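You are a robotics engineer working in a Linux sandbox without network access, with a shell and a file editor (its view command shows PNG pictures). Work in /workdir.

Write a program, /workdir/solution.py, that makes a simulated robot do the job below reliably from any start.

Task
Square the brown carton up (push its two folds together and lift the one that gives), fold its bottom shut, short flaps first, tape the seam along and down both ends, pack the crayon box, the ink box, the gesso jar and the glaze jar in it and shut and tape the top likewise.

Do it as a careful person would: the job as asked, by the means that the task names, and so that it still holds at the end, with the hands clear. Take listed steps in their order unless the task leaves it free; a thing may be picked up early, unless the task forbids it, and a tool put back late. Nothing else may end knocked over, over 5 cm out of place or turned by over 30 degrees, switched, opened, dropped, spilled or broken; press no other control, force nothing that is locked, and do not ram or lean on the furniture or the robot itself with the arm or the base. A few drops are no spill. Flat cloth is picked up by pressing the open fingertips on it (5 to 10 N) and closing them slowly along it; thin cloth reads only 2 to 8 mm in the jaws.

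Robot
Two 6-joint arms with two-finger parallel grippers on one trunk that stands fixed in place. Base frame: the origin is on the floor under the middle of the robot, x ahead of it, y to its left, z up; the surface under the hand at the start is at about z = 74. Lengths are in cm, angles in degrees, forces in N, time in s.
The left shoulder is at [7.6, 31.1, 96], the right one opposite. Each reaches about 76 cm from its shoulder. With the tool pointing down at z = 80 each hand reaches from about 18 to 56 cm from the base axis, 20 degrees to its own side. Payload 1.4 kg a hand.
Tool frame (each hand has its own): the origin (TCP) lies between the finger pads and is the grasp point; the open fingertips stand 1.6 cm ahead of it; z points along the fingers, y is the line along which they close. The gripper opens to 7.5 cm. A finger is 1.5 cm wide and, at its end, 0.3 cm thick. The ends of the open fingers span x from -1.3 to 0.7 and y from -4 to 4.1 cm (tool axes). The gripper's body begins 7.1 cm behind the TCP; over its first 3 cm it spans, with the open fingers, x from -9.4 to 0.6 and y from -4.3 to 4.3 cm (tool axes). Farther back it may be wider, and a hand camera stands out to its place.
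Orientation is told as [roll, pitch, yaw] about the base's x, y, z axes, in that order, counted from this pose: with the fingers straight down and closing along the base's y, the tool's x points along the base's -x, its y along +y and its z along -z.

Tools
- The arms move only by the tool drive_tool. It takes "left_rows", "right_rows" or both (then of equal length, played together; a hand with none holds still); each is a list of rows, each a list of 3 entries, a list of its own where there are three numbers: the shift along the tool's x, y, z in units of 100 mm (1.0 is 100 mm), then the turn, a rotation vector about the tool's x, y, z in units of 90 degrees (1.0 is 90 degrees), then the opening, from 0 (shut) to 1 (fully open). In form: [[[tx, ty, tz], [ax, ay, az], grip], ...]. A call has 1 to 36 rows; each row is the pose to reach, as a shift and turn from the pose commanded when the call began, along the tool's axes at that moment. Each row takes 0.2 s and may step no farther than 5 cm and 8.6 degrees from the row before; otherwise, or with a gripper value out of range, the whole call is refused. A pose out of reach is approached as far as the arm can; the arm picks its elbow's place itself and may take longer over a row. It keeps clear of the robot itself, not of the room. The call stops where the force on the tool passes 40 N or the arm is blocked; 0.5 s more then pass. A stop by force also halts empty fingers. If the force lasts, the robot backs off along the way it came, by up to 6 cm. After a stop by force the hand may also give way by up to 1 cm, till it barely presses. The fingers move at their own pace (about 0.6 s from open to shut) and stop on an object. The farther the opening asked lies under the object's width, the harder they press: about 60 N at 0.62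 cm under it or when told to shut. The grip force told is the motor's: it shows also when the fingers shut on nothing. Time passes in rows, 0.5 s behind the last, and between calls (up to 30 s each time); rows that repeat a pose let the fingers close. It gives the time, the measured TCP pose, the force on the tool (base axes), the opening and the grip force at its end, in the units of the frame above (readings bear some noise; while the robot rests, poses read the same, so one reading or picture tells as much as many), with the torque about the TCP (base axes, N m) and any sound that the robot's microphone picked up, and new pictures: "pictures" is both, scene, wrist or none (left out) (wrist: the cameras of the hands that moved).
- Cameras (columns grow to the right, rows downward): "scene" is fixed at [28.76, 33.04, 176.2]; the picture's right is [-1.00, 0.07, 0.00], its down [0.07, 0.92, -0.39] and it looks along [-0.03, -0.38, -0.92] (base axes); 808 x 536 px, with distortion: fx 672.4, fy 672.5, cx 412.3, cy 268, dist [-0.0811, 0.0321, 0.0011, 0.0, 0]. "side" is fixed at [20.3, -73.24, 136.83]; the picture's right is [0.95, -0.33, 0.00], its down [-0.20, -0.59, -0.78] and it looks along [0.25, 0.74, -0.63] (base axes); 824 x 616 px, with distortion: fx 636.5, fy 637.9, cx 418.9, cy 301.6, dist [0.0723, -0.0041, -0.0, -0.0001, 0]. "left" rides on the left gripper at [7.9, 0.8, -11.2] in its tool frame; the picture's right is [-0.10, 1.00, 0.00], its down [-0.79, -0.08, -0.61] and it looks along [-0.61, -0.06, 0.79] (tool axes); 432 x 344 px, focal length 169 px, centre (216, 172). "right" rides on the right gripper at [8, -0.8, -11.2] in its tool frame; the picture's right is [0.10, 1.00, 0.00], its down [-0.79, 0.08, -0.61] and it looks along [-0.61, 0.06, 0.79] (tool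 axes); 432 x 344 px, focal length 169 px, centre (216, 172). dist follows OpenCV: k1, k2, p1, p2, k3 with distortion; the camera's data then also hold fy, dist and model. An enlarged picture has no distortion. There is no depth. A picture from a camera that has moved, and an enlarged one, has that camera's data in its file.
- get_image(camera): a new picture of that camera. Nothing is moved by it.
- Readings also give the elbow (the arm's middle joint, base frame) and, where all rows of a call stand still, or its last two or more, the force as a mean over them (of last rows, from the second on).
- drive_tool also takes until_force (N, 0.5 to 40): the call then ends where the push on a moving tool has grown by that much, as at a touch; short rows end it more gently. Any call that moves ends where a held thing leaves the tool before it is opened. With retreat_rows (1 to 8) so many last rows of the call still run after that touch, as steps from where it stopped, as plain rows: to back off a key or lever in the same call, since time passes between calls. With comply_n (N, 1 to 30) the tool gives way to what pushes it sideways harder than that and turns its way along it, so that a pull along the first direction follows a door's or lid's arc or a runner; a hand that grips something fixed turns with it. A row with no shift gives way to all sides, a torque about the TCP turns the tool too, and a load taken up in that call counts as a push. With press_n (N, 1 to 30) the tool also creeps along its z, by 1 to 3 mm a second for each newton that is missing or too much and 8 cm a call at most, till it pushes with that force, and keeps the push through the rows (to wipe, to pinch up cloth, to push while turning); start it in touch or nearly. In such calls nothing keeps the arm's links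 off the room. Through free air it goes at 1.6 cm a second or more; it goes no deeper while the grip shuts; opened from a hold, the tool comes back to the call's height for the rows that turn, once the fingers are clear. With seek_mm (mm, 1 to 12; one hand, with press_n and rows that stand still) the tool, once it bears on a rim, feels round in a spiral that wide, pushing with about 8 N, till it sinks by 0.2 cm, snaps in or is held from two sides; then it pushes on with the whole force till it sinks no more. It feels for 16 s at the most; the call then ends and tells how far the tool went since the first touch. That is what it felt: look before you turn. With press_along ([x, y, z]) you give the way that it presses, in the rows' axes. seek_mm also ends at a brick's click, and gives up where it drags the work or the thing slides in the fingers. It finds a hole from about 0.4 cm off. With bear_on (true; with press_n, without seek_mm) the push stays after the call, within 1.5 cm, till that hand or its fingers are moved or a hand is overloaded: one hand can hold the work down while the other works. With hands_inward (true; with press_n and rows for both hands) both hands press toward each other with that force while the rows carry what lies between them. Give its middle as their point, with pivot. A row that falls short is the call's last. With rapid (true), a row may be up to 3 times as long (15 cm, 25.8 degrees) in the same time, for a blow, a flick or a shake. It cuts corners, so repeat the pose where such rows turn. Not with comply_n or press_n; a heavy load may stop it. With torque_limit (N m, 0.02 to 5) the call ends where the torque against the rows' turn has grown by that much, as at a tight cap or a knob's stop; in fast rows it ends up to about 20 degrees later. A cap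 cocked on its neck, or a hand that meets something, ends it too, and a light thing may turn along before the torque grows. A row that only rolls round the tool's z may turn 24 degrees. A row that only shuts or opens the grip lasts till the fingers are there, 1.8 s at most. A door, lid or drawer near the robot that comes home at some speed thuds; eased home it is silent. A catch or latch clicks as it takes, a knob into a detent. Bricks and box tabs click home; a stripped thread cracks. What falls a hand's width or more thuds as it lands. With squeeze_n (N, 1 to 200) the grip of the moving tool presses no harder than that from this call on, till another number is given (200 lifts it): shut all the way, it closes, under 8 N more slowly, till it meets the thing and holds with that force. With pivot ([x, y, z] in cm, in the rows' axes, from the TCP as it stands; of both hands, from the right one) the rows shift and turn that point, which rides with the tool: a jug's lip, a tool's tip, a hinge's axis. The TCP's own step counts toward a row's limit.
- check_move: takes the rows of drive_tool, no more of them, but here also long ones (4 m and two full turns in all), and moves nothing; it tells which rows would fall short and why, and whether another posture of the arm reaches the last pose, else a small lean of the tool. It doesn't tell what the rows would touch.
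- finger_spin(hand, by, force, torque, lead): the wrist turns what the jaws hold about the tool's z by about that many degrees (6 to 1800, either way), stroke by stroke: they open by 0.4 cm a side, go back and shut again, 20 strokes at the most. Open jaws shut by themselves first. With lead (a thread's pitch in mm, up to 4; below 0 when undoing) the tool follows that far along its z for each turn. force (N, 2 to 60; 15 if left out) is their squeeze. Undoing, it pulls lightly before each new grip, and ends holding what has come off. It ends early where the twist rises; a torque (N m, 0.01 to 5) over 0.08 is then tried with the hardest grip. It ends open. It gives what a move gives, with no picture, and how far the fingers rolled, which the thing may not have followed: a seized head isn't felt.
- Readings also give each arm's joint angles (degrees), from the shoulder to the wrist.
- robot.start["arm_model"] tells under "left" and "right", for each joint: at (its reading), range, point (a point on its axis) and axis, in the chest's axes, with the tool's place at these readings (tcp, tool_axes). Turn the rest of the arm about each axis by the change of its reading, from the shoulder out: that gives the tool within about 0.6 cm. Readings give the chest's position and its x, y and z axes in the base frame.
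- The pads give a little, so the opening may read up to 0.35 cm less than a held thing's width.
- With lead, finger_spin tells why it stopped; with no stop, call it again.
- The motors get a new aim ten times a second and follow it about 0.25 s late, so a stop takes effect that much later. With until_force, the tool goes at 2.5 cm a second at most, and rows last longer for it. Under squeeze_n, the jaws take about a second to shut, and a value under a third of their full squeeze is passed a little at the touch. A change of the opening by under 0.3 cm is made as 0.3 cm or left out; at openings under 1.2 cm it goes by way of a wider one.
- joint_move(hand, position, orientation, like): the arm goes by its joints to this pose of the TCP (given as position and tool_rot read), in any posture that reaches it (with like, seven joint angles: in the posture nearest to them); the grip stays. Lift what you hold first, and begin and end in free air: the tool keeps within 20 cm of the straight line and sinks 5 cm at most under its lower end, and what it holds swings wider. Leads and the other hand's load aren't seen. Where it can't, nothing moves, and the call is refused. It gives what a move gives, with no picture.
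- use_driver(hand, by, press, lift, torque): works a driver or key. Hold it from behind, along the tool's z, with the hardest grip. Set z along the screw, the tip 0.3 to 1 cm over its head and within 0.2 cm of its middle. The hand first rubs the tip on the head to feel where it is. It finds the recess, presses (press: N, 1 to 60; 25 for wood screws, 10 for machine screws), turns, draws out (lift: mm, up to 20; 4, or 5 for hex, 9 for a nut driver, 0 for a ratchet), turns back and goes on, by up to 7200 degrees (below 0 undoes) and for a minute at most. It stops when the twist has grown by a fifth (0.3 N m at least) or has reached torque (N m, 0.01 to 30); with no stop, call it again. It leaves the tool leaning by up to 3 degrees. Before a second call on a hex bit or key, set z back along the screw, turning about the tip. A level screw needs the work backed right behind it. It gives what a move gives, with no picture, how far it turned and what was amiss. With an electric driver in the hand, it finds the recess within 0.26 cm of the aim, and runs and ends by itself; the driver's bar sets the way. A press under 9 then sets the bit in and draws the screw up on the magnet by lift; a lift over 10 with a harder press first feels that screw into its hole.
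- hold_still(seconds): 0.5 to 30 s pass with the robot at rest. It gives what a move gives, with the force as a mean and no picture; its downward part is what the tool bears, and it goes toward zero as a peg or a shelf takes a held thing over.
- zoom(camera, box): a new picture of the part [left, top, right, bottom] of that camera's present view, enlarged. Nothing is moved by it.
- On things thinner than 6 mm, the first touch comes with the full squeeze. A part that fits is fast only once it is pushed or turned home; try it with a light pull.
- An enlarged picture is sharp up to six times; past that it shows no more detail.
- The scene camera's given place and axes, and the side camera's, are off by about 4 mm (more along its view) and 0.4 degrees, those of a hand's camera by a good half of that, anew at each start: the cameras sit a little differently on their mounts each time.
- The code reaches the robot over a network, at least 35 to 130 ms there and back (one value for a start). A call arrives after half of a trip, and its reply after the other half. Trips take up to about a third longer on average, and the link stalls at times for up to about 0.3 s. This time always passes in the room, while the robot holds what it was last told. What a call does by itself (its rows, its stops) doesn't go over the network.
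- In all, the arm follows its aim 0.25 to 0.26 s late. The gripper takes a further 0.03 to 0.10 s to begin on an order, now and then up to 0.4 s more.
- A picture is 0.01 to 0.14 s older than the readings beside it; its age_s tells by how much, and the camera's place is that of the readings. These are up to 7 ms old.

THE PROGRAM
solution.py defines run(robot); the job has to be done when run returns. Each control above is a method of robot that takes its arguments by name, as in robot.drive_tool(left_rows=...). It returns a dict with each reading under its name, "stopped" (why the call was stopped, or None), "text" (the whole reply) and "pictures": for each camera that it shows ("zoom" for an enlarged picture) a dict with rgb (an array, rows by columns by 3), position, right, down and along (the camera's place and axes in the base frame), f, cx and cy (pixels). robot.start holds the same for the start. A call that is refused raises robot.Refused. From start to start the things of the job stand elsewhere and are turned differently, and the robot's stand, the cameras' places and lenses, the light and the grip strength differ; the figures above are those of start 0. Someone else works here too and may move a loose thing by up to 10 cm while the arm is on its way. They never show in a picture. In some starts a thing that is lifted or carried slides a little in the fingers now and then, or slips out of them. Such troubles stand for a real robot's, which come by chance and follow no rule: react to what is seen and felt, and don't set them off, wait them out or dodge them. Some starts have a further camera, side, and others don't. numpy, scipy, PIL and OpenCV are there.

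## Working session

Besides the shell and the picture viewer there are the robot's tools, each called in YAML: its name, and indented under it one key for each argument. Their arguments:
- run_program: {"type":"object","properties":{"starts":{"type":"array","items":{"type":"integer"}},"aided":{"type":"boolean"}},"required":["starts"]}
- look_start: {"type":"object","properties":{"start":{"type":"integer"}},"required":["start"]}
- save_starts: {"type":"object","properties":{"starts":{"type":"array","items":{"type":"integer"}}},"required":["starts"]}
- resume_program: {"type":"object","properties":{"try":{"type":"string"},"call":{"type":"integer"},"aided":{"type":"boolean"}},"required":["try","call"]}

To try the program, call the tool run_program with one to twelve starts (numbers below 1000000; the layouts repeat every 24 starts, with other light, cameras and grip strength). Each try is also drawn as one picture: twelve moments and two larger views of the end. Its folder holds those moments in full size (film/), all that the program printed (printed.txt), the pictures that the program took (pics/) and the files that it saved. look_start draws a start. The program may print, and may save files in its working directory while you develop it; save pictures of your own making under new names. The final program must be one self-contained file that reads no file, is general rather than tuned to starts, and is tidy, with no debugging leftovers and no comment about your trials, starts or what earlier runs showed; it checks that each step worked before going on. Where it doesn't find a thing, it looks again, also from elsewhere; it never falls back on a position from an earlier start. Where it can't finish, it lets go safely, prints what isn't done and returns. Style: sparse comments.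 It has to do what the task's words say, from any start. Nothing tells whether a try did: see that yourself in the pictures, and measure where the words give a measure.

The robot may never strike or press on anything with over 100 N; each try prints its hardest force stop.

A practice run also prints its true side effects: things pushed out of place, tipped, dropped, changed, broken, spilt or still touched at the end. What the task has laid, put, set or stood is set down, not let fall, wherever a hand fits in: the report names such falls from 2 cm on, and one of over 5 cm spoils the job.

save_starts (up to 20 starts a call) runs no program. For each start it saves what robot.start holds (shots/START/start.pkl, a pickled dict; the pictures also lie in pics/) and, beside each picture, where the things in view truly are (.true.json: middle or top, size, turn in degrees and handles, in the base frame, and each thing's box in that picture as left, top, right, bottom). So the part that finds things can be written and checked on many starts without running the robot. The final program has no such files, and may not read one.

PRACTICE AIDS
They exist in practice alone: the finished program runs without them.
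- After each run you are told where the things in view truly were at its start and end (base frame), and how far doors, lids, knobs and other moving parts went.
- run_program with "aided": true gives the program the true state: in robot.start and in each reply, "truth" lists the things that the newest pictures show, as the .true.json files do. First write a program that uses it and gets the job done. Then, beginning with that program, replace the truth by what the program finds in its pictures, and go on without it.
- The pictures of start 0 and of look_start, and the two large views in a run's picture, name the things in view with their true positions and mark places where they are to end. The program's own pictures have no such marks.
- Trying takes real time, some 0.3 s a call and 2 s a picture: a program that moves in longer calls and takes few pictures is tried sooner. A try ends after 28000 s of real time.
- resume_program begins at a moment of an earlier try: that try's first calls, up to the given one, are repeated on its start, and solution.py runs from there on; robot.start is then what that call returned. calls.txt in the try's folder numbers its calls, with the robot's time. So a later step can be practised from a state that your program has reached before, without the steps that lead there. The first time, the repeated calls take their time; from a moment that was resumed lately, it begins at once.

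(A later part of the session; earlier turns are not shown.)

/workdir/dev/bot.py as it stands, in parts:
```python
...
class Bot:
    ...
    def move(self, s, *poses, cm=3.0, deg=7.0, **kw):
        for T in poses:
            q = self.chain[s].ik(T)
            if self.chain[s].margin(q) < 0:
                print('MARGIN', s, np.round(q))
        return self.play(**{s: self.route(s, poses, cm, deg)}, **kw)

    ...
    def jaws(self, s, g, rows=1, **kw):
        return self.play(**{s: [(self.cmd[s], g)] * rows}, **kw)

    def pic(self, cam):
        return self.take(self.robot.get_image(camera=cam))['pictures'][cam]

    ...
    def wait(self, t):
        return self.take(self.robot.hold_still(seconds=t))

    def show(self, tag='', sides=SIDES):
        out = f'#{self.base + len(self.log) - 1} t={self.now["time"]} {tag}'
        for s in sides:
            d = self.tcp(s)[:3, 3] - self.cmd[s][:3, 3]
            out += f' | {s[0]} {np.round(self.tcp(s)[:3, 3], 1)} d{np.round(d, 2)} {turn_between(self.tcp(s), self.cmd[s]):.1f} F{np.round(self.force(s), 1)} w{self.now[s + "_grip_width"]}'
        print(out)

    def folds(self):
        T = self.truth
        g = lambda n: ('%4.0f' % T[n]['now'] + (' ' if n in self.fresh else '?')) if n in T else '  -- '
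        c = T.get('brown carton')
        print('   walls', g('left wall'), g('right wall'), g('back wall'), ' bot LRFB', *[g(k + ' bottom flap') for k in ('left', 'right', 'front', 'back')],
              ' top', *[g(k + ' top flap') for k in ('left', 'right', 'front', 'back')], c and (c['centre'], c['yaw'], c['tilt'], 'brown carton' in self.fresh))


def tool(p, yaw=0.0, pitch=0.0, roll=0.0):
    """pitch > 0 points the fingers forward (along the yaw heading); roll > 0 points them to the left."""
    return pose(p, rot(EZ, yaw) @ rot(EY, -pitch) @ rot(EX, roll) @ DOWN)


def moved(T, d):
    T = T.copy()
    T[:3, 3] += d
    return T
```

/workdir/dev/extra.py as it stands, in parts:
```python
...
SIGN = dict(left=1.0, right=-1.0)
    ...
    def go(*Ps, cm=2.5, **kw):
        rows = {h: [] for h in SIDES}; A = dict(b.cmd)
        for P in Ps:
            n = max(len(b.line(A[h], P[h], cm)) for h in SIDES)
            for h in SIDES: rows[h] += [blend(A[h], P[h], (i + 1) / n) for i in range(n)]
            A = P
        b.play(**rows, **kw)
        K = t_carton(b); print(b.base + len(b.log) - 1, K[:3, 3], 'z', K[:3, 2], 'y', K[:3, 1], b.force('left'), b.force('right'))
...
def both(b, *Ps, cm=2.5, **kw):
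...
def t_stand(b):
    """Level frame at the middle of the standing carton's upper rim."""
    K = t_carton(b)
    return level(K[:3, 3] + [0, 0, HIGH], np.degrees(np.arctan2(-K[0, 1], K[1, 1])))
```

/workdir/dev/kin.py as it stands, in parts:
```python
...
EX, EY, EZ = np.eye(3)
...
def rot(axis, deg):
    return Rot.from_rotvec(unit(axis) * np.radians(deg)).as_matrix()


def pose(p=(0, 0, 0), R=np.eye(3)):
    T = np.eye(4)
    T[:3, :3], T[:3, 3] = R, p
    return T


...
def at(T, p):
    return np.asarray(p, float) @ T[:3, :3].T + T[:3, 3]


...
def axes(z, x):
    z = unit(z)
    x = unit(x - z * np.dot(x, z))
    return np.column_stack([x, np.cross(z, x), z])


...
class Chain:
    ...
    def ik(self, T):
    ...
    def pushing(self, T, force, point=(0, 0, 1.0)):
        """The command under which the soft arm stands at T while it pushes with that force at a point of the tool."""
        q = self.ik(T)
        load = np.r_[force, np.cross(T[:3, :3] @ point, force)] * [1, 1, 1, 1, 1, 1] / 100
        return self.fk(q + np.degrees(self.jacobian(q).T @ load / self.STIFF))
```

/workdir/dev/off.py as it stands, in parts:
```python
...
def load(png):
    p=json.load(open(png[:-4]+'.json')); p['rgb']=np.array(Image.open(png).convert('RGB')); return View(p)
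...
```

```bash
cd /workdir; cat dev/extra.py; cat dev/cam.py; cat dev/mk.py; cat dev/e4.py; cat dev/e6.py
```

```text
ROLLER = np.array([23.4, -3.35, 0.2])


def gun_pose(p, heading, lean):
    """The gun with its roller's middle at p, travelling along the heading; lean > 0 lets the roller trail."""
    d = rot(EZ, heading) @ EX
    c, s = np.cos(np.radians(lean)), np.sin(np.radians(lean))
    gx, gy = -c * EZ - s * d, -c * d + s * EZ
    R = np.column_stack([gx, gy, np.cross(gx, gy)])
    return pose(np.asarray(p, float) - R @ ROLLER, R)


TABLE = 74.0


def level(p, yaw=0.0):
    return pose(p, rot(EZ, yaw))


def tip_pose(p, pitch=0.0, roll=0.0, yaw=0.0, along=1.6):
    """The tool with the point `along` its fingers at p; rolled about the frame's x after pitching."""
    R = rot(EZ, yaw) @ rot(EX, roll) @ rot(EY, -pitch) @ DOWN
    return pose(np.asarray(p, float) - along * R[:, 2], R)


def t_flat(b):
    c = b.truth['brown carton']
    yaw = c['yaw'] + 90
    return level(np.r_[c['centre'][:2], TABLE] + rot(EZ, yaw) @ [0, 11, 0], yaw)


LONG, WIDE, HIGH, FLAP = 11.35, 8.35, 5.05, 8.05
SIGN = dict(left=1.0, right=-1.0)


def t_carton(b):
    """Carton frame from the truth: y along the long walls (left), z from bottom to top."""
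    T = b.truth
    c = lambda n: np.array(T[n]['centre'], float)
    walls = [n for n in ('left wall', 'right wall', 'back wall') if n in T]
    z = -np.array(T[walls[0]]['axis'], float)
    y = c('left wall') - c('right wall')
    p = (c('left wall') + c('right wall')) / 2
    z = unit(z); y = unit(y - z * (y @ z))
    return pose(p, np.column_stack([np.cross(y, z), y, z]))


def tip_over(b, K0, goal, pinch, ends, pitches, lean=40, F=6):
    """Turns the carton by a quarter about its long axis; `ends` is its extent along its z."""
    corners = np.array([[x, 0, z] for x in (-WIDE, WIDE) for z in ends])
    yaw0 = np.degrees(np.arctan2(-K0[0, 1], K0[1, 1]))
    R0 = rot(EZ, -yaw0) @ K0[:3, :3]
    R0 = rot(EY, 90 * round(np.degrees(np.arctan2(R0[0, 2], R0[2, 2])) / 90))
    def hands(s, out=0.0, F=F, lift=0.0):
        yaw = yaw0 * (1 - s)
        R = rot(EZ, yaw) @ rot(EY, 90 * s) @ R0
        K = pose(np.r_[K0[:2, 3] * (1 - s) + np.array(goal) * s, TABLE - (corners @ R.T)[:, 2].min() + lift], R)
        P = {}
        for h, sg in SIGN.items():
            T = tool([0, 0, 0], yaw, pitches[0] * (1 - s) + pitches[1] * s, -sg * lean) @ pose(R=rot(EZ, sg * 12))
            lead = np.array([0.6, -sg * 0.3, 1.6])
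            T = moved(T, at(K, [pinch[0], sg * (LONG + out), pinch[1]]) - at(T, lead))
            P[h] = b.chain[h].pushing(T, -sg * F * K[:3, 1], lead)
        return P
    def go(*Ps, cm=2.5, **kw):
        rows = {h: [] for h in SIDES}; A = dict(b.cmd)
        for P in Ps:
            n = max(len(b.line(A[h], P[h], cm)) for h in SIDES)
            for h in SIDES: rows[h] += [blend(A[h], P[h], (i + 1) / n) for i in range(n)]
            A = P
        b.play(**rows, **kw)
        K = t_carton(b); print(b.base + len(b.log) - 1, K[:3, 3], 'z', K[:3, 2], 'y', K[:3, 1], b.force('left'), b.force('right'))
    b.grip = dict(left=0, right=0)
    P = hands(0, 4, 0, 14)
    b.play(**{h: b.swing(h, P[h]) for h in SIDES})
    go(hands(0, 3, 0))
    go(hands(0, 0, 0), hands(0), cm=0.6, pictures='scene')
    go(*[hands(s, lift=min(0.7, s * 7)) for s in np.linspace(0, 0.5, 9)[1:]], cm=1.5)
    b.pic('side')
    go(*[hands(s, lift=0.7) for s in np.linspace(0.5, 1, 9)[1:]], cm=1.5, pictures='scene')
    go(hands(1, lift=-0.2), cm=0.4)
    go(hands(1, 0, 0), hands(1, 3, 0), cm=0.8)
    go(hands(1, 5, 0, 5), pictures='scene')
    b.folds()


def both(b, *Ps, cm=2.5, **kw):
    rows = {h: [] for h in Ps[0]}; A = dict(b.cmd)
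    for P in Ps:
        n = max(len(b.line(A[h], P[h], cm)) for h in P)
        for h in P: rows[h] += [blend(A[h], P[h], (i + 1) / n) for i in range(n)]
        A = P
    return b.play(**rows, **kw)


def t_stand(b):
    """Level frame at the middle of the standing carton's upper rim."""
    K = t_carton(b)
    return level(K[:3, 3] + [0, 0, HIGH], np.degrees(np.arctan2(-K[0, 1], K[1, 1])))
import cv2


class View:
    def __init__(self, pic):
        self.rgb = np.asarray(pic['rgb'])
        self.R = np.column_stack([unit(pic[k]) for k in ('right', 'down', 'along')])
        self.p = np.array(pic['position'], float)
        self.K = np.array([[pic['f'], 0, pic['cx']], [0, pic.get('fy', pic['f']), pic['cy']], [0, 0, 1.0]])
        self.dist = np.array(pic.get('dist', np.zeros(5)), float)

    def pixels(self, P):
        P = np.asarray(P, float)
        Q = (P.reshape(-1, 3) - self.p) @ self.R
        x, y = (Q[:, :2] / np.maximum(Q[:, 2:], 1e-3)).T
        k1, k2, p1, p2, k3 = self.dist
        r2 = np.minimum(x * x + y * y, 1.5)
        g = 1 + r2 * (k1 + r2 * (k2 + r2 * k3))
        u = x * g + 2 * p1 * x * y + p2 * (r2 + 2 * x * x)
        v = y * g + p1 * (r2 + 2 * y * y) + 2 * p2 * x * y
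        return (np.column_stack([u, v]) * np.diag(self.K)[:2] + self.K[:2, 2] - 0.5).reshape(P.shape[:-1] + (2,))

    def rays(self, uv):
        uv = np.asarray(uv, float)
        n = cv2.undistortPoints(uv.reshape(-1, 1, 2) + 0.5, self.K, self.dist).reshape(-1, 2)
        return (np.column_stack([n, np.ones(len(n))]) @ self.R.T).reshape(uv.shape[:-1] + (3,))

    def on_level(self, uv, z):
        d = self.rays(uv)
        return self.p + d * ((z - self.p[2]) / d[..., 2:])

    def plan(self, z, x0, x1, y0, y1, step=0.2):
        """The level z seen from above: rows run along x, columns along y."""
        X, Y = np.meshgrid(np.arange(x0, x1, step), np.arange(y0, y1, step), indexing='ij')
        uv = self.pixels(np.dstack([X, Y, np.full_like(X, z)])).astype(np.float32)
        return cv2.remap(self.rgb, uv[..., 0], uv[..., 1], cv2.INTER_LINEAR)
#!/usr/bin/env python3
"""mk.py exp.py [try call]: builds solution.py from the dev library and an experiment."""
import sys,os,pickle,py_compile,numpy as np
os.chdir('/workdir')
src=''.join(open(f'dev/{f}.py').read()+'\n' for f in ('kin','bot','cam','extra') if os.path.exists(f'dev/{f}.py'))+open(sys.argv[1]).read()
init='None'; base=0; parent=None
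if len(sys.argv)>2:
    t,call=sys.argv[2],int(sys.argv[3]); base=call; parent=t
    while True:
        L=pickle.load(open(t+'/log.pkl','rb'))
        b0=L[0].get('base',10 if t[5:8] in('007','008','009') else 0)
        if call>b0 or not L[0].get('parent'): break
        t=L[0]['parent']
    e=L[call-b0]
    init=repr(dict(cmd={s:T.tolist() for s,T in e['cmd'].items()},grip=e.get('grip',dict(left=0,right=0)),mem=e.get('mem',{})))
src+=f'''

def run(robot):
    np.set_printoptions(suppress=True, precision=2, linewidth=200)
    from numpy import array
    b = Bot(robot)
    b.base = {base}
    b.log[0].update(base={base}, parent={parent!r})
    init = {init}
    if init:
        b.cmd = {{s: np.array(T) for s, T in init['cmd'].items()}}
        b.grip = init['grip']
        b.mem = init['mem']
    try:
        main(b)
    finally:
        b.save()
'''
open('solution.py','w').write(src); py_compile.compile('solution.py',doraise=True)
def main(b):
    b.pic('scene')
    W0=t_flat(b); W1=level([42,-11.5+9,TABLE])
    pl,pr=20,25
    lead=dict(left=np.array([0.6,-0.3,1.6]),right=np.array([0.6,0.3,1.6]))
    dz=dict(left=0,right=0)
    def hand(s,W,p,lean=28):
        T=W@tip_pose([0,0,0],pl if s=='left' else pr,-lean if s=='left' else lean)
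        return moved(T,at(W,p)-at(T,lead[s])+[0,0,dz[s]])
    f=dict(left=lambda h:hand('left',W0,[0,1.0,h+0.28]),right=lambda h:hand('right',W0,[0,-39,h+0.28]))
    b.grip=dict(left=0,right=0)
    b.play(left=b.swing('left',f['left'](10)),right=b.swing('right',f['right'](10)))
    b.play(left=b.route('left',[f['left'](1)]),right=b.route('right',[f['right'](1)]))
    b.play(**{s:b.route(s,[f[s](0.2),b.chain[s].pushing(f[s](-0.3),[0,0,-4],lead[s])],cm=0.4) for s in SIDES})
    for s in SIDES:
        dz[s]=at(b.tcp(s),lead[s])[2]-TABLE-0.28; print(s,dz[s],b.force(s))
    h=dict(left=0.42,right=0.92); y=dict(left=0,right=-38); sg=dict(left=1,right=-1)
    P=lambda s,out:hand(s,W0,[0,y[s]+sg[s]*out,h[s]])
    b.play(**{s:[P(s,1.0)]*2 for s in SIDES})
    print([at(b.tcp(s),lead[s])-[0,0,dz[s]] for s in SIDES])
    b.play(**{s:b.route(s,[P(s,-0.8)],cm=0.3) for s in SIDES})
    E={s:at(inv(W0)@b.tcp(s),lead[s])-[0,0,dz[s]] for s in SIDES}; print(E,b.force('left'),b.force('right'))
    W0=moved(W0,W0[:3,1]*(E['left'][1]+E['right'][1]+38)/2)
    def poses(deg,W,gain=1.0,cap=14,out=0,sink=0):
        a=np.radians(deg)
        C=np.array([0,-22-(16-sink)*np.cos(a),0.35+(16-sink)*np.sin(a)]); A=np.array([0,0,0.35])
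        d=unit(A-C); tau=min(12+deg,70); F=gain*min(cap,tau/(22*16*np.sin(a)/np.linalg.norm(A-C)))
        rl=np.interp(deg,[70,105],[28,42])
        L=hand('left',W,[0,out+np.interp(deg,[10,90],[0,0.3]),0.6*np.sin(np.radians(rl))+0.15],rl)
        R=hand('right',W,C+[0,-out,0])
        d=W[:3,:3]@d; e=W[:3,1]
        fl=-e*F*(d@e)
        if deg>100:
            s=np.interp(deg,[100,125],[0,1]); d=unit(d*(1-s)+s*np.array([0,0.3,-1])); t=W[:3,:3]@[0,np.sin(a),np.cos(a)]
            F=gain*tau/16/(d@t)
        return b.chain['left'].pushing(L,fl,lead['left']),b.chain['right'].pushing(R,F*d,lead['right'])
    def rep(tag):
        t=b.truth; print(len(b.log)-1,tag,'|',t['left wall']['now'],t['brown carton']['centre'],t['brown carton']['tilt'],t['brown carton']['yaw'],b.force('left'),b.force('right'),at(b.tcp('left'),lead['left']),at(b.tcp('right'),lead['right']))
    def run(P,tag,**kw):
        P=P+P[-1:]*1; b.play(left=[p[0] for p in P],right=[p[1] for p in P],**kw); rep(tag)
    def to(P,n):
        return [(blend(b.cmd['left'],P[0],s),blend(b.cmd['right'],P[1],s)) for s in np.linspace(0,1,n+1)[1:]]
    run(to(poses(2,W0,cap=4),5),'4N'); run(to(poses(2,W0,cap=10),5),'10N')
    run([poses(a,W0,cap=10+a) for a in np.linspace(2,10,8)],10)
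    if b.truth['left wall']['now']<5: b.pic('side'); return
    sk=lambda a:np.interp(a,[20,60],[0,0.4])
    run([poses(a,W0,sink=sk(a)) for a in np.linspace(10,45,14)],45)
    run([poses(45,moved(blend(W0,W1,np.clip(s,0,1)),[0,0,0.6*min(1,(s+0.2)*5,(1.2-s)*5)]),sink=sk(45)) for s in np.linspace(-0.2,1.2,15)],'shift')
    run([poses(a,W1,sink=sk(a)) for a in np.linspace(45,75,12)],75)
    run([poses(a,W1,sink=sk(a)) for a in np.linspace(75,105,12)],105,pictures='scene')
    b.move('left',moved(b.cmd['left'],[-2,5,3]),moved(b.cmd['left'],[-10,18,14])); rep('away')
    a0=105
    for a1 in (120,135,150,135,120,105,90,75):
        P=[poses(a,W1,gain=1 if a1>a0 else np.interp(a,[90,150],[0,0.8]),sink=0.4)[1] for a in np.linspace(a0,a1,8)]; b.play(right=P+P[-1:],pictures='scene' if a1==150 else 'none'); rep(a1); a0=a1
    b.move('right',moved(b.cmd['right'],[-2,-5,6])); rep('free'); b.pic('scene'); b.pic('side')
def main(b):
    b.pic('scene'); b.pic('side')
    W=t_stand(b); print(W[:3,3])
    def tipat(T,p,F=(0,0,0),lead=(0,0,1.6)):
        T=W@T; return moved(T,at(W,p)-at(T,lead))
    def LF(h,a,r=6.0,off=0.8,F=0,up=0,y=0):
        sg=SIGN[h]; c,s=np.cos(np.radians(a)),np.sin(np.radians(a)); o=off-0.4*s
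        T=tipat(tool([0,0,0],-55,58) if h=='left' else tool([0,0,0],60,35),[-sg*(8-r*s+o*c),y,r*c+o*s+up],lead=[0.6*s,0,1.6])
        return b.chain[h].pushing(T,F*W[:3,:3]@[sg*c,0,-s])
    both(b,{h:moved(b.cmd[h],[0,sg*6,4]) for h,sg in SIGN.items()})
    b.go('left',LF('left',0,off=2.5,up=5,y=8)); b.move('left',LF('left',0,off=2.5,y=8))
    H=lambda z:tipat(tool([0,0,0],0,17),[2,0,z],lead=[0.6,0,1.6])
    b.grip['right']=1
    b.go('right',H(7)); b.move('right',H(3.5),pictures='wrist'); b.move('right',H(-1.5),cm=0.7,pictures='scene'); b.show('hold'); b.folds()
    a0=0
    for a1 in (15,30,45,60,75,90):
        b.move('left',*[LF('left',a,F=min(4,a*0.06),y=8) for a in np.linspace(a0,a1,3)],cm=0.7); b.show(f'{a1}'); b.folds(); a0=a1
    b.pic('side')
    b.move('right',H(12)); b.folds()
    b.grip['right']=0
    b.go('right',LF('right',0,off=2.5,up=5,y=-3)); b.move('right',LF('right',0,off=2.5,y=-3)); b.folds()
    b.move('right',*[LF('right',a,F=min(4,a*0.06),y=-3) for a in np.linspace(0,90,10)],cm=0.7,pictures='scene'); b.show('far'); b.folds()
    b.wait(4); b.pic('side')
    both(b,*[{h:LF(h,a,y=y) for h,y in (('left',8),('right',-3))} for a in np.linspace(90,30,5)]); b.folds()
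    both(b,{h:moved(b.cmd[h],[0,sg*6,3]) for h,sg in SIGN.items()},pictures='scene'); b.pic('side'); b.folds()
```

View /workdir/start0/pics/000_scene.png

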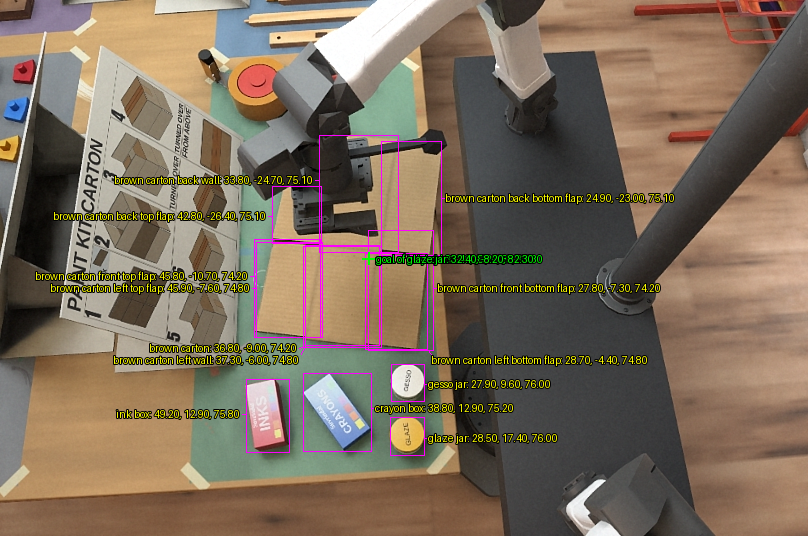

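```bash
cd /workdir; ls runs; ls runs/025*/ runs/025*/pics; cat runs/025*/printed.txt | head -50; python3 -c "
import json;d=json.load(open('shots/15/pics/000_scene.true.json'));print(json.dumps(d)[:6000])" 2>/dev/null || ls shots/15 shots/15/pics
```

```text
003_start0
004_start3
005_start15
006_start15
007_start15
008_start15
009_start15
010_start15
011_start15
012_start15
013_start15
014_start15
015_start15
016_start15
017_start15
018_start15
019_start15
020_start15
021_start15
022_start15
023_start15
024_start15
025_start15
runs/025_start15/:
calls.txt
film
film.png
log.pkl
pics
printed.txt
solution.py

runs/025_start15/pics:
092_scene.json
092_scene.png
093_side.json
093_side.png
098_right.json
098_right.png
099_scene.json
099_scene.png
107_side.json
107_side.png
111_scene.json
111_scene.png
113_side.json
113_side.png
115_scene.json
115_scene.png
116_side.json
116_side.png
[41.8  -8.1  92.15]
#73 t=185.7 hold | l [30.2  0.8 99.2] d[-0.13  0.    0.15] 0.4 F[-0.6 -0.2  0.7] w0.0 | r [44.5 -7.8 92.8] d[0.63 0.23 0.47] 1.7 F[-0.2  0.4  6.6] w7.52
   walls   88    88    92   bot LRFB   97    97    -1    -2   top   -0     0?    1     8  ([34.3, -7.9, 87.2], -89.0, 90, True)
#74 t=187.6 15 | l [33.6  0.7 99. ] d[-0.43 -0.17 -0.12] 1.3 F[-2.   1.3  1.1] w0.0 | r [44.6 -7.9 92.8] d[0.65 0.18 0.42] 1.8 F[1.9 0.5 3.9] w7.52
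   walls   88    88    92   bot LRFB   98    97     4    -2   top   -0     0?    1     8  ([34.3, -7.9, 87.2], -89.0, 90, True)
#75 t=189.2 30 | l [35.2  1.  98.5] d[-0.47  0.01 -0.18] 1.6 F[-1.7  0.5 -0.1] w0.0 | r [44.6 -7.9 92.8] d[0.7  0.16 0.4 ] 1.9 F[0.2 0.5 2.1] w7.52
   walls   91    91    89   bot LRFB   98    98     4    -2   top   -0     0?    1     6  ([35.3, -7.4, 87.1], -95.0, 90, True)
#76 t=190.8 45 | l [36.5  1.2 97.4] d[-0.57  0.03 -0.28] 1.5 F[-1.9  0.8 -0.1] w0.0 | r [44.6 -7.9 92.7] d[0.74 0.16 0.36] 2.0 F[0.7 0.  1.9] w7.52
   walls   92    92    88   bot LRFB   98    98     4    -2   top   -0     0?    1     5  ([36.1, -6.9, 87.1], -100.0, 90, True)
#77 t=192.4 60 | l [37.5  1.3 95.9] d[-0.47 -0.03 -0.19] 1.2 F[-0.8  0.   1.6] w0.0 | r [44.7 -7.9 92.7] d[0.78 0.14 0.35] 2.1 F[ 0.9 -0.1  2.9] w7.52
   walls   92    92    88   bot LRFB   98    98     3    -1   top   -0     0?    0     5  ([36.9, -6.5, 87.1], -103.0, 90, True)
#78 t=193.9 75 | l [37.8  1.4 94.2] d[-0.48 -0.01 -0.13] 1.4 F[-0.6  0.3  1.4] w0.0 | r [44.7 -7.9 92.7] d[0.79 0.13 0.36] 2.1 F[0.  0.6 2.5] w7.52
   walls   92    92    88   bot LRFB   98    98     2    -1   top   -0     0?   -0     6  ([37.2, -6.4, 87.1], -104.0, 90, True)
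#79 t=195.5 90 | l [38.1  1.2 93. ] d[-0.13 -0.23  0.36] 0.8 F[-2.2  1.3  3.4] w0.0 | r [44.8 -8.  92.7] d[0.85 0.07 0.36] 2.1 F[ 1.1 -0.6  1.7] w7.52
   walls   92    92    88   bot LRFB   98    98     2    -1   top   -0     0?   -2     7  ([37.5, -6.5, 87.1], -105.0, 90, True)
MARGIN right [ 30.  49.  10. 106.  98.  28.]
STOPPED 81  ['right hand out of reach, approached as far as the arm can: row 5 (row 5: joint 4 at its end (1 is at the shoulder); short by 2.4 cm and 0.0 degrees)']
   walls   92    92    88   bot LRFB   75    72     1    -1   top   -0     0?   -2     5  ([37.6, -6.5, 87.1], -106.0, 90, True)
   walls   92    92    88   bot LRFB   75    72     1    -1   top   -0     0?   -1     5  ([37.6, -6.5, 87.1], -106.0, 90, True)
#84 t=205.4 far | l [38.2  1.3 92.8] d[-0.08 -0.12  0.17] 0.4 F[-1.4 -0.1  1. ] w0.0 | r [ 43.1 -11.5  93.8] d[0.03 0.31 0.18] 0.7 F[-0.5 -0.1  1.2] w0.0
   walls   92    92    88   bot LRFB   75    89     1    -1   top   -0     0    -1     5? ([37.6, -6.4, 87.1], -106.0, 90, True)
   walls   91    91    89   bot LRFB   75    72     1    -1   top   -0?    0    -1     4  ([38.3, -5.8, 87.1], -107.0, 90, True)
   walls   91    91    89   bot LRFB   75    72     1    -1   top   -0?    0    -1     4  ([38.3, -5.8, 87.1], -107.0, 90, True)
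{"time_s": 0.0, "things": [{"name": "brown carton", "centre": [44.0, -3.5, 74.2], "size": [22.0, 10.1, 0.4], "yaw": -90.0, "tilt": 0, "foot_top_z": [74.0, 74.3]}, {"name": "crayon box", "centre": [43.5, 17.5, 75.2], "size": [10.5, 5.0, 2.4], "yaw": -87.0, "tilt": 0, "foot_top_z": [74.0, 76.4], "box": [426, 328, 490, 365]}, {"name": "brown carton inside", "top": [39.5, -3.5, 82.3], "size": [20.8, 14.8], "yaw": -90.0}, {"name": "ink box", "centre": [55.8, 24.6, 75.8], "size": [9.5, 4.5, 3.6], "yaw": -10.0, "tilt": 0, "foot_top_z": [74.0, 77.6], "box": [488, 385, 522, 446]}, {"name": "gesso jar", "centre": [31.4, 11.0, 76.0], "size": [5.0, 5.0, 4.0], "yaw": -83.0, "tilt": 0, "foot_top_z": [74.0, 78.0], "box": [402, 265, 430, 296]}, {"name": "glaze jar", "centre": [34.5, 22.0, 76.0], "size": [5.0, 5.0, 4.0], "yaw": -90.0, "tilt": 0, "foot_top_z": [74.0, 78.0], "box": [464, 278, 494, 309]}, {"name": "brown carton left bottom flap", "centre": [35.3, -0.5, 74.8], "handles": [[32.0, -3.1, 74.9]], "moves": "turns", "axis": [0.0, -1.0, 0.03], "pivot": [39.3, -0.5, 74.8], "now": 0.0, "shut_open": [90.0, 0.0], "box": [309, 283, 398, 333]}, {"name": "brown carton front bottom flap", "centre": [34.9, -3.5, 74.2], "handles": [[31.6, 0.1, 74.2]], "moves": "turns", "axis": [0.0, 1.0, 0.0], "pivot": [38.9, -3.5, 74.2], "now": 0.0, "shut_open": [90.0, 0.0], "box": [307, 282, 395, 332]}, {"name": "brown carton back bottom flap", "centre": [34.9, -19.5, 75.1], "handles": [[31.6, -23.1, 75.1]], "moves": "turns", "axis": [0.0, -1.0, 0.0], "pivot": [38.9, -19.5, 75.1], "now": 0.0, "shut_open": [90.0, 0.0], "box": [188, 287, 308, 338]}, {"name": "brown carton left wall", "centre": [44.0, -0.5, 74.8], "moves": "turns", "axis": [-1.0, 0.0, 0.0], "pivot": [44.0, -8.5, 74.9], "now": 2.0, "shut_open":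 [90.0, 0.0], "box": [309, 327, 403, 387]}, {"name": "brown carton back wall", "centre": [44.0, -19.5, 75.1], "moves": "turns", "axis": [-1.0, 0.0, 0.0], "pivot": [44.0, -30.5, 74.9], "now": 178.0, "shut_open": [90.0, 0.0], "box": [183, 329, 311, 398]}, {"name": "brown carton left top flap", "centre": [52.7, -0.5, 74.8], "handles": [[56.0, -0.5, 74.8]], "moves": "turns", "axis": [0.0, 1.0, -0.03], "pivot": [48.7, -0.5, 74.8], "now": 0.0, "shut_open": [90.0, 0.0], "box": [312, 380, 404, 435]}, {"name": "brown carton front top flap", "centre": [53.1, -3.5, 74.2], "handles": [[56.4, -3.5, 74.2]], "moves": "turns", "axis": [0.0, -1.0, 0.0], "pivot": [49.1, -3.5, 74.2], "now": 0.0, "shut_open": [90.0, 0.0], "box": [298, 389, 404, 438]}, {"name": "brown carton back top flap", "centre": [53.1, -19.5, 75.1], "handles": [[56.4, -19.5, 75.1]], "moves": "turns", "axis": [0.0, 1.0, 0.0], "pivot": [49.1, -19.5, 75.1], "now": 0.0, "shut_open": [90.0, 0.0], "box": [184, 388, 310, 446]}, {"name": "leaflet", "centre": [69.1, -11.5, 87.3], "size": [42.0, 19.3, 26.5], "yaw": -90.0, "tilt": 0, "foot_top_z": [74.0, 100.5], "box": [114, 440, 428, 553]}]}
```

```bash
cd /workdir; ls pics | head -30; ls runs/00[3-6]*/pics; cat tmp/mont.py; cat tmp/lay.py; cat dev/off.py; cat dev/e3.py; cat dev/e5.py
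```

```text
runs/003_start0/pics:
000_left.json
000_left.png
000_right.json
000_right.png
000_scene.json
000_scene.png
000_side.json
000_side.png
001_zoom.json
001_zoom.png
002_zoom.json
002_zoom.png
003_zoom.json
003_zoom.png
004_right.json
004_right.png
004_scene.json
004_scene.png

runs/004_start3/pics:
000_left.json
000_left.png
000_right.json
000_right.png
000_scene.json
000_scene.png
000_side.json
000_side.png
003_right.json
003_right.png
004_zoom.json
004_zoom.png
007_right.json
007_right.png
008_zoom.json
008_zoom.png
010_right.json
010_right.png
011_zoom.json
011_zoom.png
013_scene.json
013_scene.png
014_side.json
014_side.png

runs/005_start15/pics:
000_left.json
000_left.png
000_right.json
000_right.png
000_scene.json
000_scene.png
000_side.json
000_side.png
001_zoom.json
001_zoom.png
002_zoom.json
002_zoom.png
005_right.json
005_right.png
006_zoom.json
006_zoom.png
009_right.json
009_right.png
010_zoom.json
010_zoom.png
013_right.json
013_right.png
014_zoom.json
014_zoom.png

runs/006_start15/pics:
000_left.json
000_left.png
000_right.json
000_right.png
000_scene.json
000_scene.png
000_side.json
000_side.png
011_scene.json
011_scene.png
014_scene.json
014_scene.png
016_scene.json
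016_scene.png
018_scene.json
018_scene.png
019_side.json
019_side.png
023_side.json
023_side.png
024_scene.json
024_scene.png
import sys
from PIL import Image, ImageDraw
def mont(files, out, cols=3, w=640, labels=None):
    ims=[Image.open(f).convert('RGB') if isinstance(f,str) else f for f in files]
    h=max(int(im.height*w/im.width) for im in ims)
    rows=(len(ims)+cols-1)//cols
    M=Image.new('RGB',(cols*w,rows*h))
    for i,im in enumerate(ims):
        im=im.resize((w,int(im.height*w/im.width)),Image.LANCZOS)
        d=ImageDraw.Draw(im); d.rectangle([0,0,150,12],fill=(0,0,0)); d.text((2,0),labels[i] if labels else str(i),fill=(255,255,0))
        M.paste(im,((i%cols)*w,(i//cols)*h))
    M.save(out)
if __name__=='__main__':
    out=sys.argv[1]; cols=int(sys.argv[2]); w=int(sys.argv[3]); fs=sys.argv[4:]
    mont(fs,out,cols,w,[f[-24:] for f in fs])
import json,glob,numpy as np
for k in range(24):
    T={}
    for f in glob.glob(f'shots/{k}/pics/*.true.json'):
        for t in json.load(open(f))['things']: T[t['name']]=t
    s=f"{k:2d} "
    s+=str(T['leaflet']['centre'][:2]) if 'leaflet' in T else '   --   '
    w=T.get('brown carton left wall'); 
    if w: 
        a=w['axis']; p=np.array(w['pivot'][:2]); c=np.array(w['centre'][:2]); u=(c-p)/np.linalg.norm(c-p)
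        s+=f" cart{np.round(p-3*u,0)} {np.degrees(np.arctan2(u[1],u[0]))-90:4.0f} "
    for n in ('crayon box','ink box','gesso jar','glaze jar'):
        t=T.get(n); s+=f" {n[:3]}({t['centre'][0]:3.0f},{t['centre'][1]:3.0f}"+(f",{t['yaw']:4.0f})" if 'box' in n else ')') if t else ' --'
    g=T.get('red tape gun')
    if g: s+=f" gun{np.round(np.array(g['handles'][0][:2]),0)} {g['yaw']}"
    print(s)
import json,pickle,glob,os,sys
from PIL import Image, ImageDraw
for f in ('kin','bot','cam'): exec(open(f'/workdir/dev/{f}.py').read())
sys.path.insert(0,'/workdir/tmp')
from mont import mont
np.set_printoptions(suppress=True, precision=2, linewidth=200)
def load(png):
    p=json.load(open(png[:-4]+'.json')); p['rgb']=np.array(Image.open(png).convert('RGB')); return View(p)
def grid(img,x0,y0,step,every=5):
    im=Image.fromarray(img); d=ImageDraw.Draw(im)
    for x in range(int(np.ceil(x0/every))*every,int(x0+img.shape[0]*step),every):
        r=(x-x0)/step; d.line([0,r,im.width,r],fill=(255,255,0)); d.text((2,r),f'x{x}',fill=(255,0,255))
    for y in range(int(np.ceil(y0/every))*every,int(y0+img.shape[1]*step),every):
        c=(y-y0)/step; d.line([c,0,c,im.height],fill=(255,255,0)); d.text((c+2,2),f'y{y}',fill=(255,0,255))
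    return im
def main(b):
    G=pose([37,-42.7,76.9]); H=tool([3.5,0,-0.5],pitch=20)
    b.pic('right')
    for h in (0.3,0.6,1,1.5,2,3,4,5,6):
        T=moved(G@H,[0,0,h])
        r=b.play(right=[T,T,T]); b.show(f'h={h}',['right'])
        g=b.truth['red tape gun']; print('   ',g['centre'],g['tilt'],g['yaw'],g['handles'],g['foot_top_z'],b.now['right_torque'],b.now['right_grasp_force'])
        if r['stopped']: break
    b.pic('right'); b.zoom('scene',[30,250,230,480])
def main(b):
    b.pic('scene')
    pl,pr=20,25
    def low(T,h):
        z=min(at(T,[[0.6,0.3,1.6],[0.6,-0.3,1.6],[-0.6,0.3,1.6],[-0.6,-0.3,1.6]])[:,2]); return moved(T,[0,0,TABLE+h-z])
    def go(L,R,n=4,hold=1):
        S=list(np.linspace(0,1,n+1)[1:])+[1]*hold
        return b.play(left=[blend(b.cmd['left'],L,s) for s in S],right=[blend(b.cmd['right'],R,s) for s in S])
    rl=rr=27
    W=t_flat(b)
    f=dict(left=lambda h:low(W@tip_pose([0,1.5,0],pl,-rl),h),right=lambda h:low(W@tip_pose([0,-39.5,0],pr,rr),h))
    go(f['left'](1),f['right'](1),5)
    dz={}
    for s in SIDES:
        for k in range(2):
            b.play(**{s:b.route(s,[f[s](-1.5)],cm=0.25)},until_force=3); d=b.tcp(s)[:3,3]-f[s](0)[:3,3]; print(s,d,b.force(s))
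            dz[s]=d[2]; b.move(s,f[s](dz[s]+0.8))
    for hl,hr,lift in [(0.3,0.9,3),(0.1,0.9,3),(0.5,0.9,3),(0.3,0.5,3),(0.3,0.7,3),(0.3,1.1,3),(0.1,0.7,3),(0.5,0.7,3),(0.5,1.1,3),(0.3,0.9,1)]:
        W=t_flat(b)
        def P(F,lift,out=0):
            a=np.arcsin(lift/38); d=W[:3,:3]@[0,np.cos(a),-np.sin(a)]
            L=low(W@tip_pose([0,0.3+out,0],pl,-rl),dz['left']+hl)
            R=low(W@tip_pose([0,-0.3-38*np.cos(a)-out,0],pr,rr),dz['right']+hr+lift)
            return b.chain['left'].pushing(L,-F*d,(0,0,1.6)),b.chain['right'].pushing(R,F*d,(0,0,1.6))
        go(*P(0,0,0.8)); go(*P(3,0)); 
        s=f'hl{hl} hr{hr} lift{lift} z {b.tcp("left")[2,3]-f["left"](dz["left"])[2,3]:.2f} {b.tcp("right")[2,3]-f["right"](dz["right"])[2,3]:.2f}:'
        go(*P(8,0)); go(*P(8,lift),8)
        for F in (8,12,15,18,21,24):
            r=go(*P(F,lift),2)
            s+=f" {b.force('left')[1]:.0f}N:{b.truth['left wall']['now']:.1f}/{b.truth['brown carton']['tilt']}"
            if b.truth['left wall']['now']>4 or r['stopped']: break
        go(*P(6,lift)); go(*P(4,0),8); go(*P(0,0,0.8))
        print(s,'->',b.truth['left wall']['now'],b.truth['brown carton']['centre'])
```

View /workdir/runs/025_start15/pics/093_side.png

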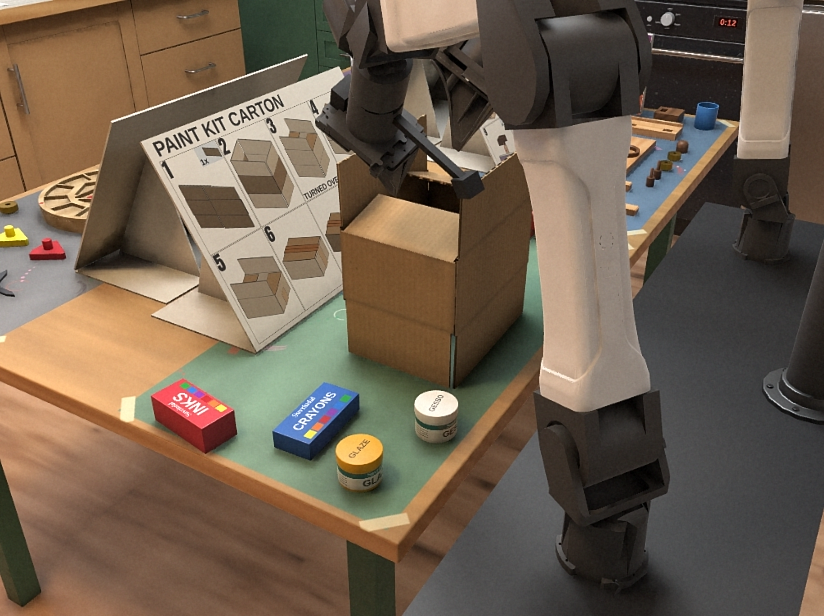

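```bash
cd /workdir; cat > dev/e7.py <<'EOF'
def main(b):
    b.pic('scene')
    W=t_stand(b); print(W[:3,3])
    def tipat(T,p,lead=(0,0,1.6)):
        T=W@T; return moved(T,at(W,p)-at(T,lead))
    def pinch(a,out=0,r=5.5,dip=10):
        # near long flap, taken at its left end
        F=W@pose([-8.0,0,0],rot(EY,a))
        R=rot(EX,dip)@axes(-EY,-EZ)
        T=F@pose([0,0,0],R)
        return moved(T,at(F,[0,9.0+out,r])-at(T,[0,0,1.6]))
    both(b,{h:moved(b.cmd[h],[0,sg*6,4]) for h,sg in SIGN.items()})
    for a in (0,45,75): print(b.chain['left'].ik(pinch(a)))
    b.move('left',moved(b.cmd['left'],[0,10,2]))
    b.grip['left']=0.5
    b.go('left',pinch(0,8)); b.move('left',pinch(0),cm=1.5,pictures='wrist'); b.folds()
    b.jaws('left',0,2,squeeze_n=40); b.show('pinched'); b.folds()
    H=lambda z:tipat(tool([0,0,0],0,15),[0.3-(z+1)*0.2,0,z],lead=[0.6,0,1.6])
    b.grip['right']=1
    b.go('right',H(8)); b.move('right',H(3.5)); b.move('right',H(-1.2),cm=0.7,pictures='scene'); b.show('hold'); b.folds()
    a0=0
    for a1 in (15,30,45):
        b.move('left',*[pinch(a) for a in np.linspace(a0,a1,4)[1:]],cm=0.7); b.show(f'{a1}',['left']); b.folds(); a0=a1
    b.pic('side')
    b.move('right',H(4)); b.folds()
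    for a1 in (60,72):
        b.move('left',*[pinch(a) for a in np.linspace(a0,a1,4)[1:]],cm=0.7); b.show(f'{a1}',['left']); b.folds(); a0=a1
    def LF(a,r=6.0,off=0.8,F=0,up=0,y=0):
        c,s=np.cos(np.radians(a)),np.sin(np.radians(a)); o=off-0.4*s
        T=tipat(tool([0,0,0],60,40),[(8-r*s+o*c),y,r*c+o*s+up],lead=[0.6*s,0,1.6])
        return b.chain['right'].pushing(T,F*W[:3,:3]@[-c,0,-s])
    b.grip['right']=0
    b.move('right',H(6))
    b.go('right',LF(0,off=2.5,up=4,y=-3)); b.move('right',LF(0,off=2.5,y=-3)); b.folds()
    b.move('right',*[LF(a,F=min(4,a*0.2),y=-3) for a in np.linspace(0,90,10)],cm=0.7,pictures='scene'); b.show('far'); b.folds()
    b.wait(4); b.pic('side'); b.folds()
    b.jaws('left',0.12,2); b.move('left',pinch(70,5),cm=1.5); b.folds()
    b.move('right',*[LF(a,y=-3) for a in np.linspace(90,30,5)],pictures='scene'); b.folds(); b.pic('side')
EOF
python3 dev/mk.py dev/e7.py runs/022_start15 65
```

```text
(no output)
```

resume_program:
  try: "022_start15"
  call: 65
  aided: true

```text
start 15: the program ran to its end; ended at 217 s after 26 calls; force stops 0; side effects: none; picture: runs/026_start15/film.png
truly, at the start (base frame, cm): brown carton middle [44.0, -3.5, 74.2], turned -90.0 degrees; crayon box middle [43.5, 17.5, 75.2], turned -87.0 degrees; brown carton inside top [39.5, -3.5, 82.3], turned -90.0 degrees; ink box middle [55.8, 24.6, 75.8], turned -10.0 degrees; gesso jar middle [31.4, 11.0, 76.0], turned -83.0 degrees; glaze jar middle [34.5, 22.0, 76.0], turned -90.0 degrees; brown carton left bottom flap middle [35.3, -0.5, 74.8], turned to 0.0 degrees (shut 90.0, open 0.0); brown carton front bottom flap middle [34.9, -3.5, 74.2], turned to 0.0 degrees (shut 90.0, open 0.0); brown carton back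 bottom flap middle [34.9, -19.5, 75.1], turned to 0.0 degrees (shut 90.0, open 0.0); brown carton left wall middle [44.0, -0.5, 74.8], turned to 2.0 degrees (shut 90.0, open 0.0); brown carton back wall middle [44.0, -19.5, 75.1], turned to 178.0 degrees (shut 90.0, open 0.0); brown carton left top flap middle [52.7, -0.5, 74.8], turned to 0.0 degrees (shut 90.0, open 0.0); brown carton front top flap middle [53.1, -3.5, 74.2], turned to 0.0 degrees (shut 90.0, open 0.0); brown carton back top flap middle [53.1, -19.5, 75.1], turned to 0.0 degrees (shut 90.0, open 0.0); leaflet middle [69.1, -11.5, 87.3], turned -90.0 degrees
truly, at the end (base frame, cm): brown carton middle [29.9, -2.9, 87.1], turned -111.0 degrees; crayon box middle [43.5, 17.5, 75.2], turned -87.0 degrees; brown carton inside top [37.6, -5.8, 91.6], turned -111.0 degrees; ink box middle [55.8, 24.6, 75.8], turned -10.0 degrees; gesso jar middle [31.4, 11.0, 76.0], turned -83.0 degrees; glaze jar middle [34.5, 22.0, 76.0], turned -90.0 degrees; brown carton back bottom flap middle [43.7, -8.3, 95.9], turned to 23.4 degrees (shut 90.0, open 0.0); brown carton left bottom flap middle [40.0, 0.8, 92.0], turned to 86.8 degrees (shut 90.0, open 0.0); brown carton left wall middle [41.5, 4.5, 87.1], turned to 89.4 degrees (shut 90.0, open 0.0); brown carton back wall middle [45.2, -8.9, 87.1], turned to 90.6 degrees (shut 90.0, open 0.0); brown carton front bottom flap middle [32.4, -3.9, 95.3], turned to 39.8 degrees (shut 90.0, open 0.0); brown carton right bottom flap middle [35.0, -12.6, 92.1], turned to 85.5 degrees (shut 90.0, open 0.0); brown carton left top flap middle [41.5, 4.5, 78.4], turned to -0.0 degrees (shut 90.0, open 0.0); brown carton back top flap middle [45.1, -8.8, 78.0], turned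 to 1.6 degrees (shut 90.0, open 0.0); brown carton front top flap middle [30.0, -3.0, 78.0], turned to 1.7 degrees (shut 90.0, open 0.0); leaflet middle [69.1, -11.5, 87.3], turned -90.0 degrees
truly, parts that move: brown carton left bottom flap turns from 90 (shut) to 0 (open) degrees: 0 at the start, 0 to 98.7 on the way, 86.8 at the end; brown carton front bottom flap turns from 90 (shut) to 0 (open) degrees: 0 at the start, -0.9 to 70.6 on the way, 39.8 at the end; brown carton back bottom flap turns from 90 (shut) to 0 (open) degrees: 0 at the start, -1.4 to 44.9 on the way, 23.4 at the end; brown carton left wall turns from 90 (shut) to 0 (open) degrees: 2 at the start, 2 to 89.9 on the way, 89.4 at the end; brown carton back wall turns from 90 (shut) to 0 (open) degrees: 178 at the start, 90.1 to 178 on the way, 90.6 at the end; brown carton left top flap turns from 90 (shut) to 0 (open) degrees: 0 at the start, 0 to 0 on the way, -0 at the end; brown carton front top flap turns from 90 (shut) to 0 (open) degrees: 0 at the start, 0 to 1.9 on the way, 1.7 at the end; brown carton back top flap turns from 90 (shut) to 0 (open) degrees: 0 at the start, 0 to 5.7 on the way, 1.6 at the end
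15 0.02] 0.1 F[-0.1 -0.1 -0.1] w0.28 | r [ 43.6 -22.9 102.8] d[-0.02 -0.09 -0.03] 0.2 F[-0.5  0.1 -0.1] w0.0
   walls   88    88    92   bot LRFB   75    72     1    -1   top   -0     0     1     4? ([33.8, -7.9, 87.2], -89.0, 90, True)
#74 t=190.8 hold | l [33.7  2.5 98. ] d[0.08 0.15 0.02] 0.2 F[ 0.4 -0.3 -0.4] w0.28 | r [42.  -8.1 92.8] d[-0.31  0.01  0.16] 0.6 F[-2.9 -1.3  1.6] w7.52
   walls   88    88    92   bot LRFB   98    97     1    -1   top   -0     0?    1     4  ([33.8, -7.9, 87.2], -89.0, 90, True)
#75 t=192.0 15 | l [35.3  2.5 97.9] d[0.21 0.11 0.17] 1.9 F[-0.8  0.4  0.9] w0.28
   walls   88    88    92   bot LRFB   98    98    13    -1   top   -0     0?    1     5  ([34.2, -8.0, 87.4], -89.0, 91, True)
#76 t=193.2 30 | l [36.7  2.4 97.4] d[0.23 0.01 0.27] 2.5 F[-0.2 -0.8  1.7] w0.28
   walls   88    88    92   bot LRFB   99    98    27    -1   top   -0     0?    1     6  ([34.4, -8.2, 87.4], -89.0, 91, True)
#77 t=194.3 45 | l [37.8  2.4 96.6] d[ 0.09 -0.05  0.31] 2.9 F[-0.6  1.7  1.6] w0.28
   walls   89    89    91   bot LRFB   99    99    42    -1   top   -0     0?    1     6  ([34.4, -8.2, 87.4], -89.0, 91, True)
   walls   89    89    91   bot LRFB   87    86    42    -1   top   -0     0?    1     5  ([34.4, -8.2, 87.5], -89.0, 91, True)
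#80 t=196.5 60 | l [38.5  2.4 95.4] d[-0.11 -0.    0.34] 2.8 F[-2.2  0.5  3.1] w0.28
   walls   89    89    91   bot LRFB   88    87    57    -1   top   -0     0?    1     4  ([34.1, -8.2, 87.4], -90.0, 91, True)
#81 t=197.6 72 | l [38.9  2.4 94.3] d[-0.18 -0.02  0.33] 2.2 F[-2.   0.3  1.7] w0.28
   walls   89    89    91   bot LRFB   89    88    70    -1   top   -0     0?    1     4  ([34.0, -8.2, 87.4], -90.0, 91, True)
   walls   89    89    91   bot LRFB   89    88    70     2   top   -0     0?    1     4  ([34.0, -8.1, 87.3], -90.0, 91, True)
#85 t=207.9 far | l [38.4  2.6 94.2] d[-0.75  0.17  0.31] 3.0 F[-3.1  0.6  0. ] w0.28 | r [ 46.4 -11.4  95.7] d[3.45 0.66 2.19] 9.8 F[5.  0.6 8.8] w0.0
   walls   90    90    90   bot LRFB   89    88    70    45   top   -0     0?    1     2  ([32.5, -7.5, 87.4], -94.0, 91, True)
   walls   90    90    90   bot LRFB   89    88    71    45   top   -0     0?    1     2  ([32.5, -7.5, 87.4], -94.0, 91, True)
   walls   88    88    92   bot LRFB   88    88    40    34   top   -0     0     2?    1  ([30.7, -3.4, 87.1], -108.0, 90, True)
   walls   89    89    91   bot LRFB   87    86    40    23   top   -0     0?    2     2  ([29.9, -2.9, 87.1], -111.0, 90, True)
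```

```bash
cd /workdir; ls runs/026*/pics/*.png; python3 tmp/mont.py tmp/m.png 2 700 $(ls runs/026*/pics/*side.png | head -2) $(ls runs/026*/pics/*scene.png | sed -n 2,3p)
```

```text
runs/026_start15/pics/092_scene.png
runs/026_start15/pics/096_left.png
runs/026_start15/pics/101_scene.png
runs/026_start15/pics/105_side.png
runs/026_start15/pics/113_scene.png
runs/026_start15/pics/115_side.png
runs/026_start15/pics/118_scene.png
runs/026_start15/pics/119_side.png
```

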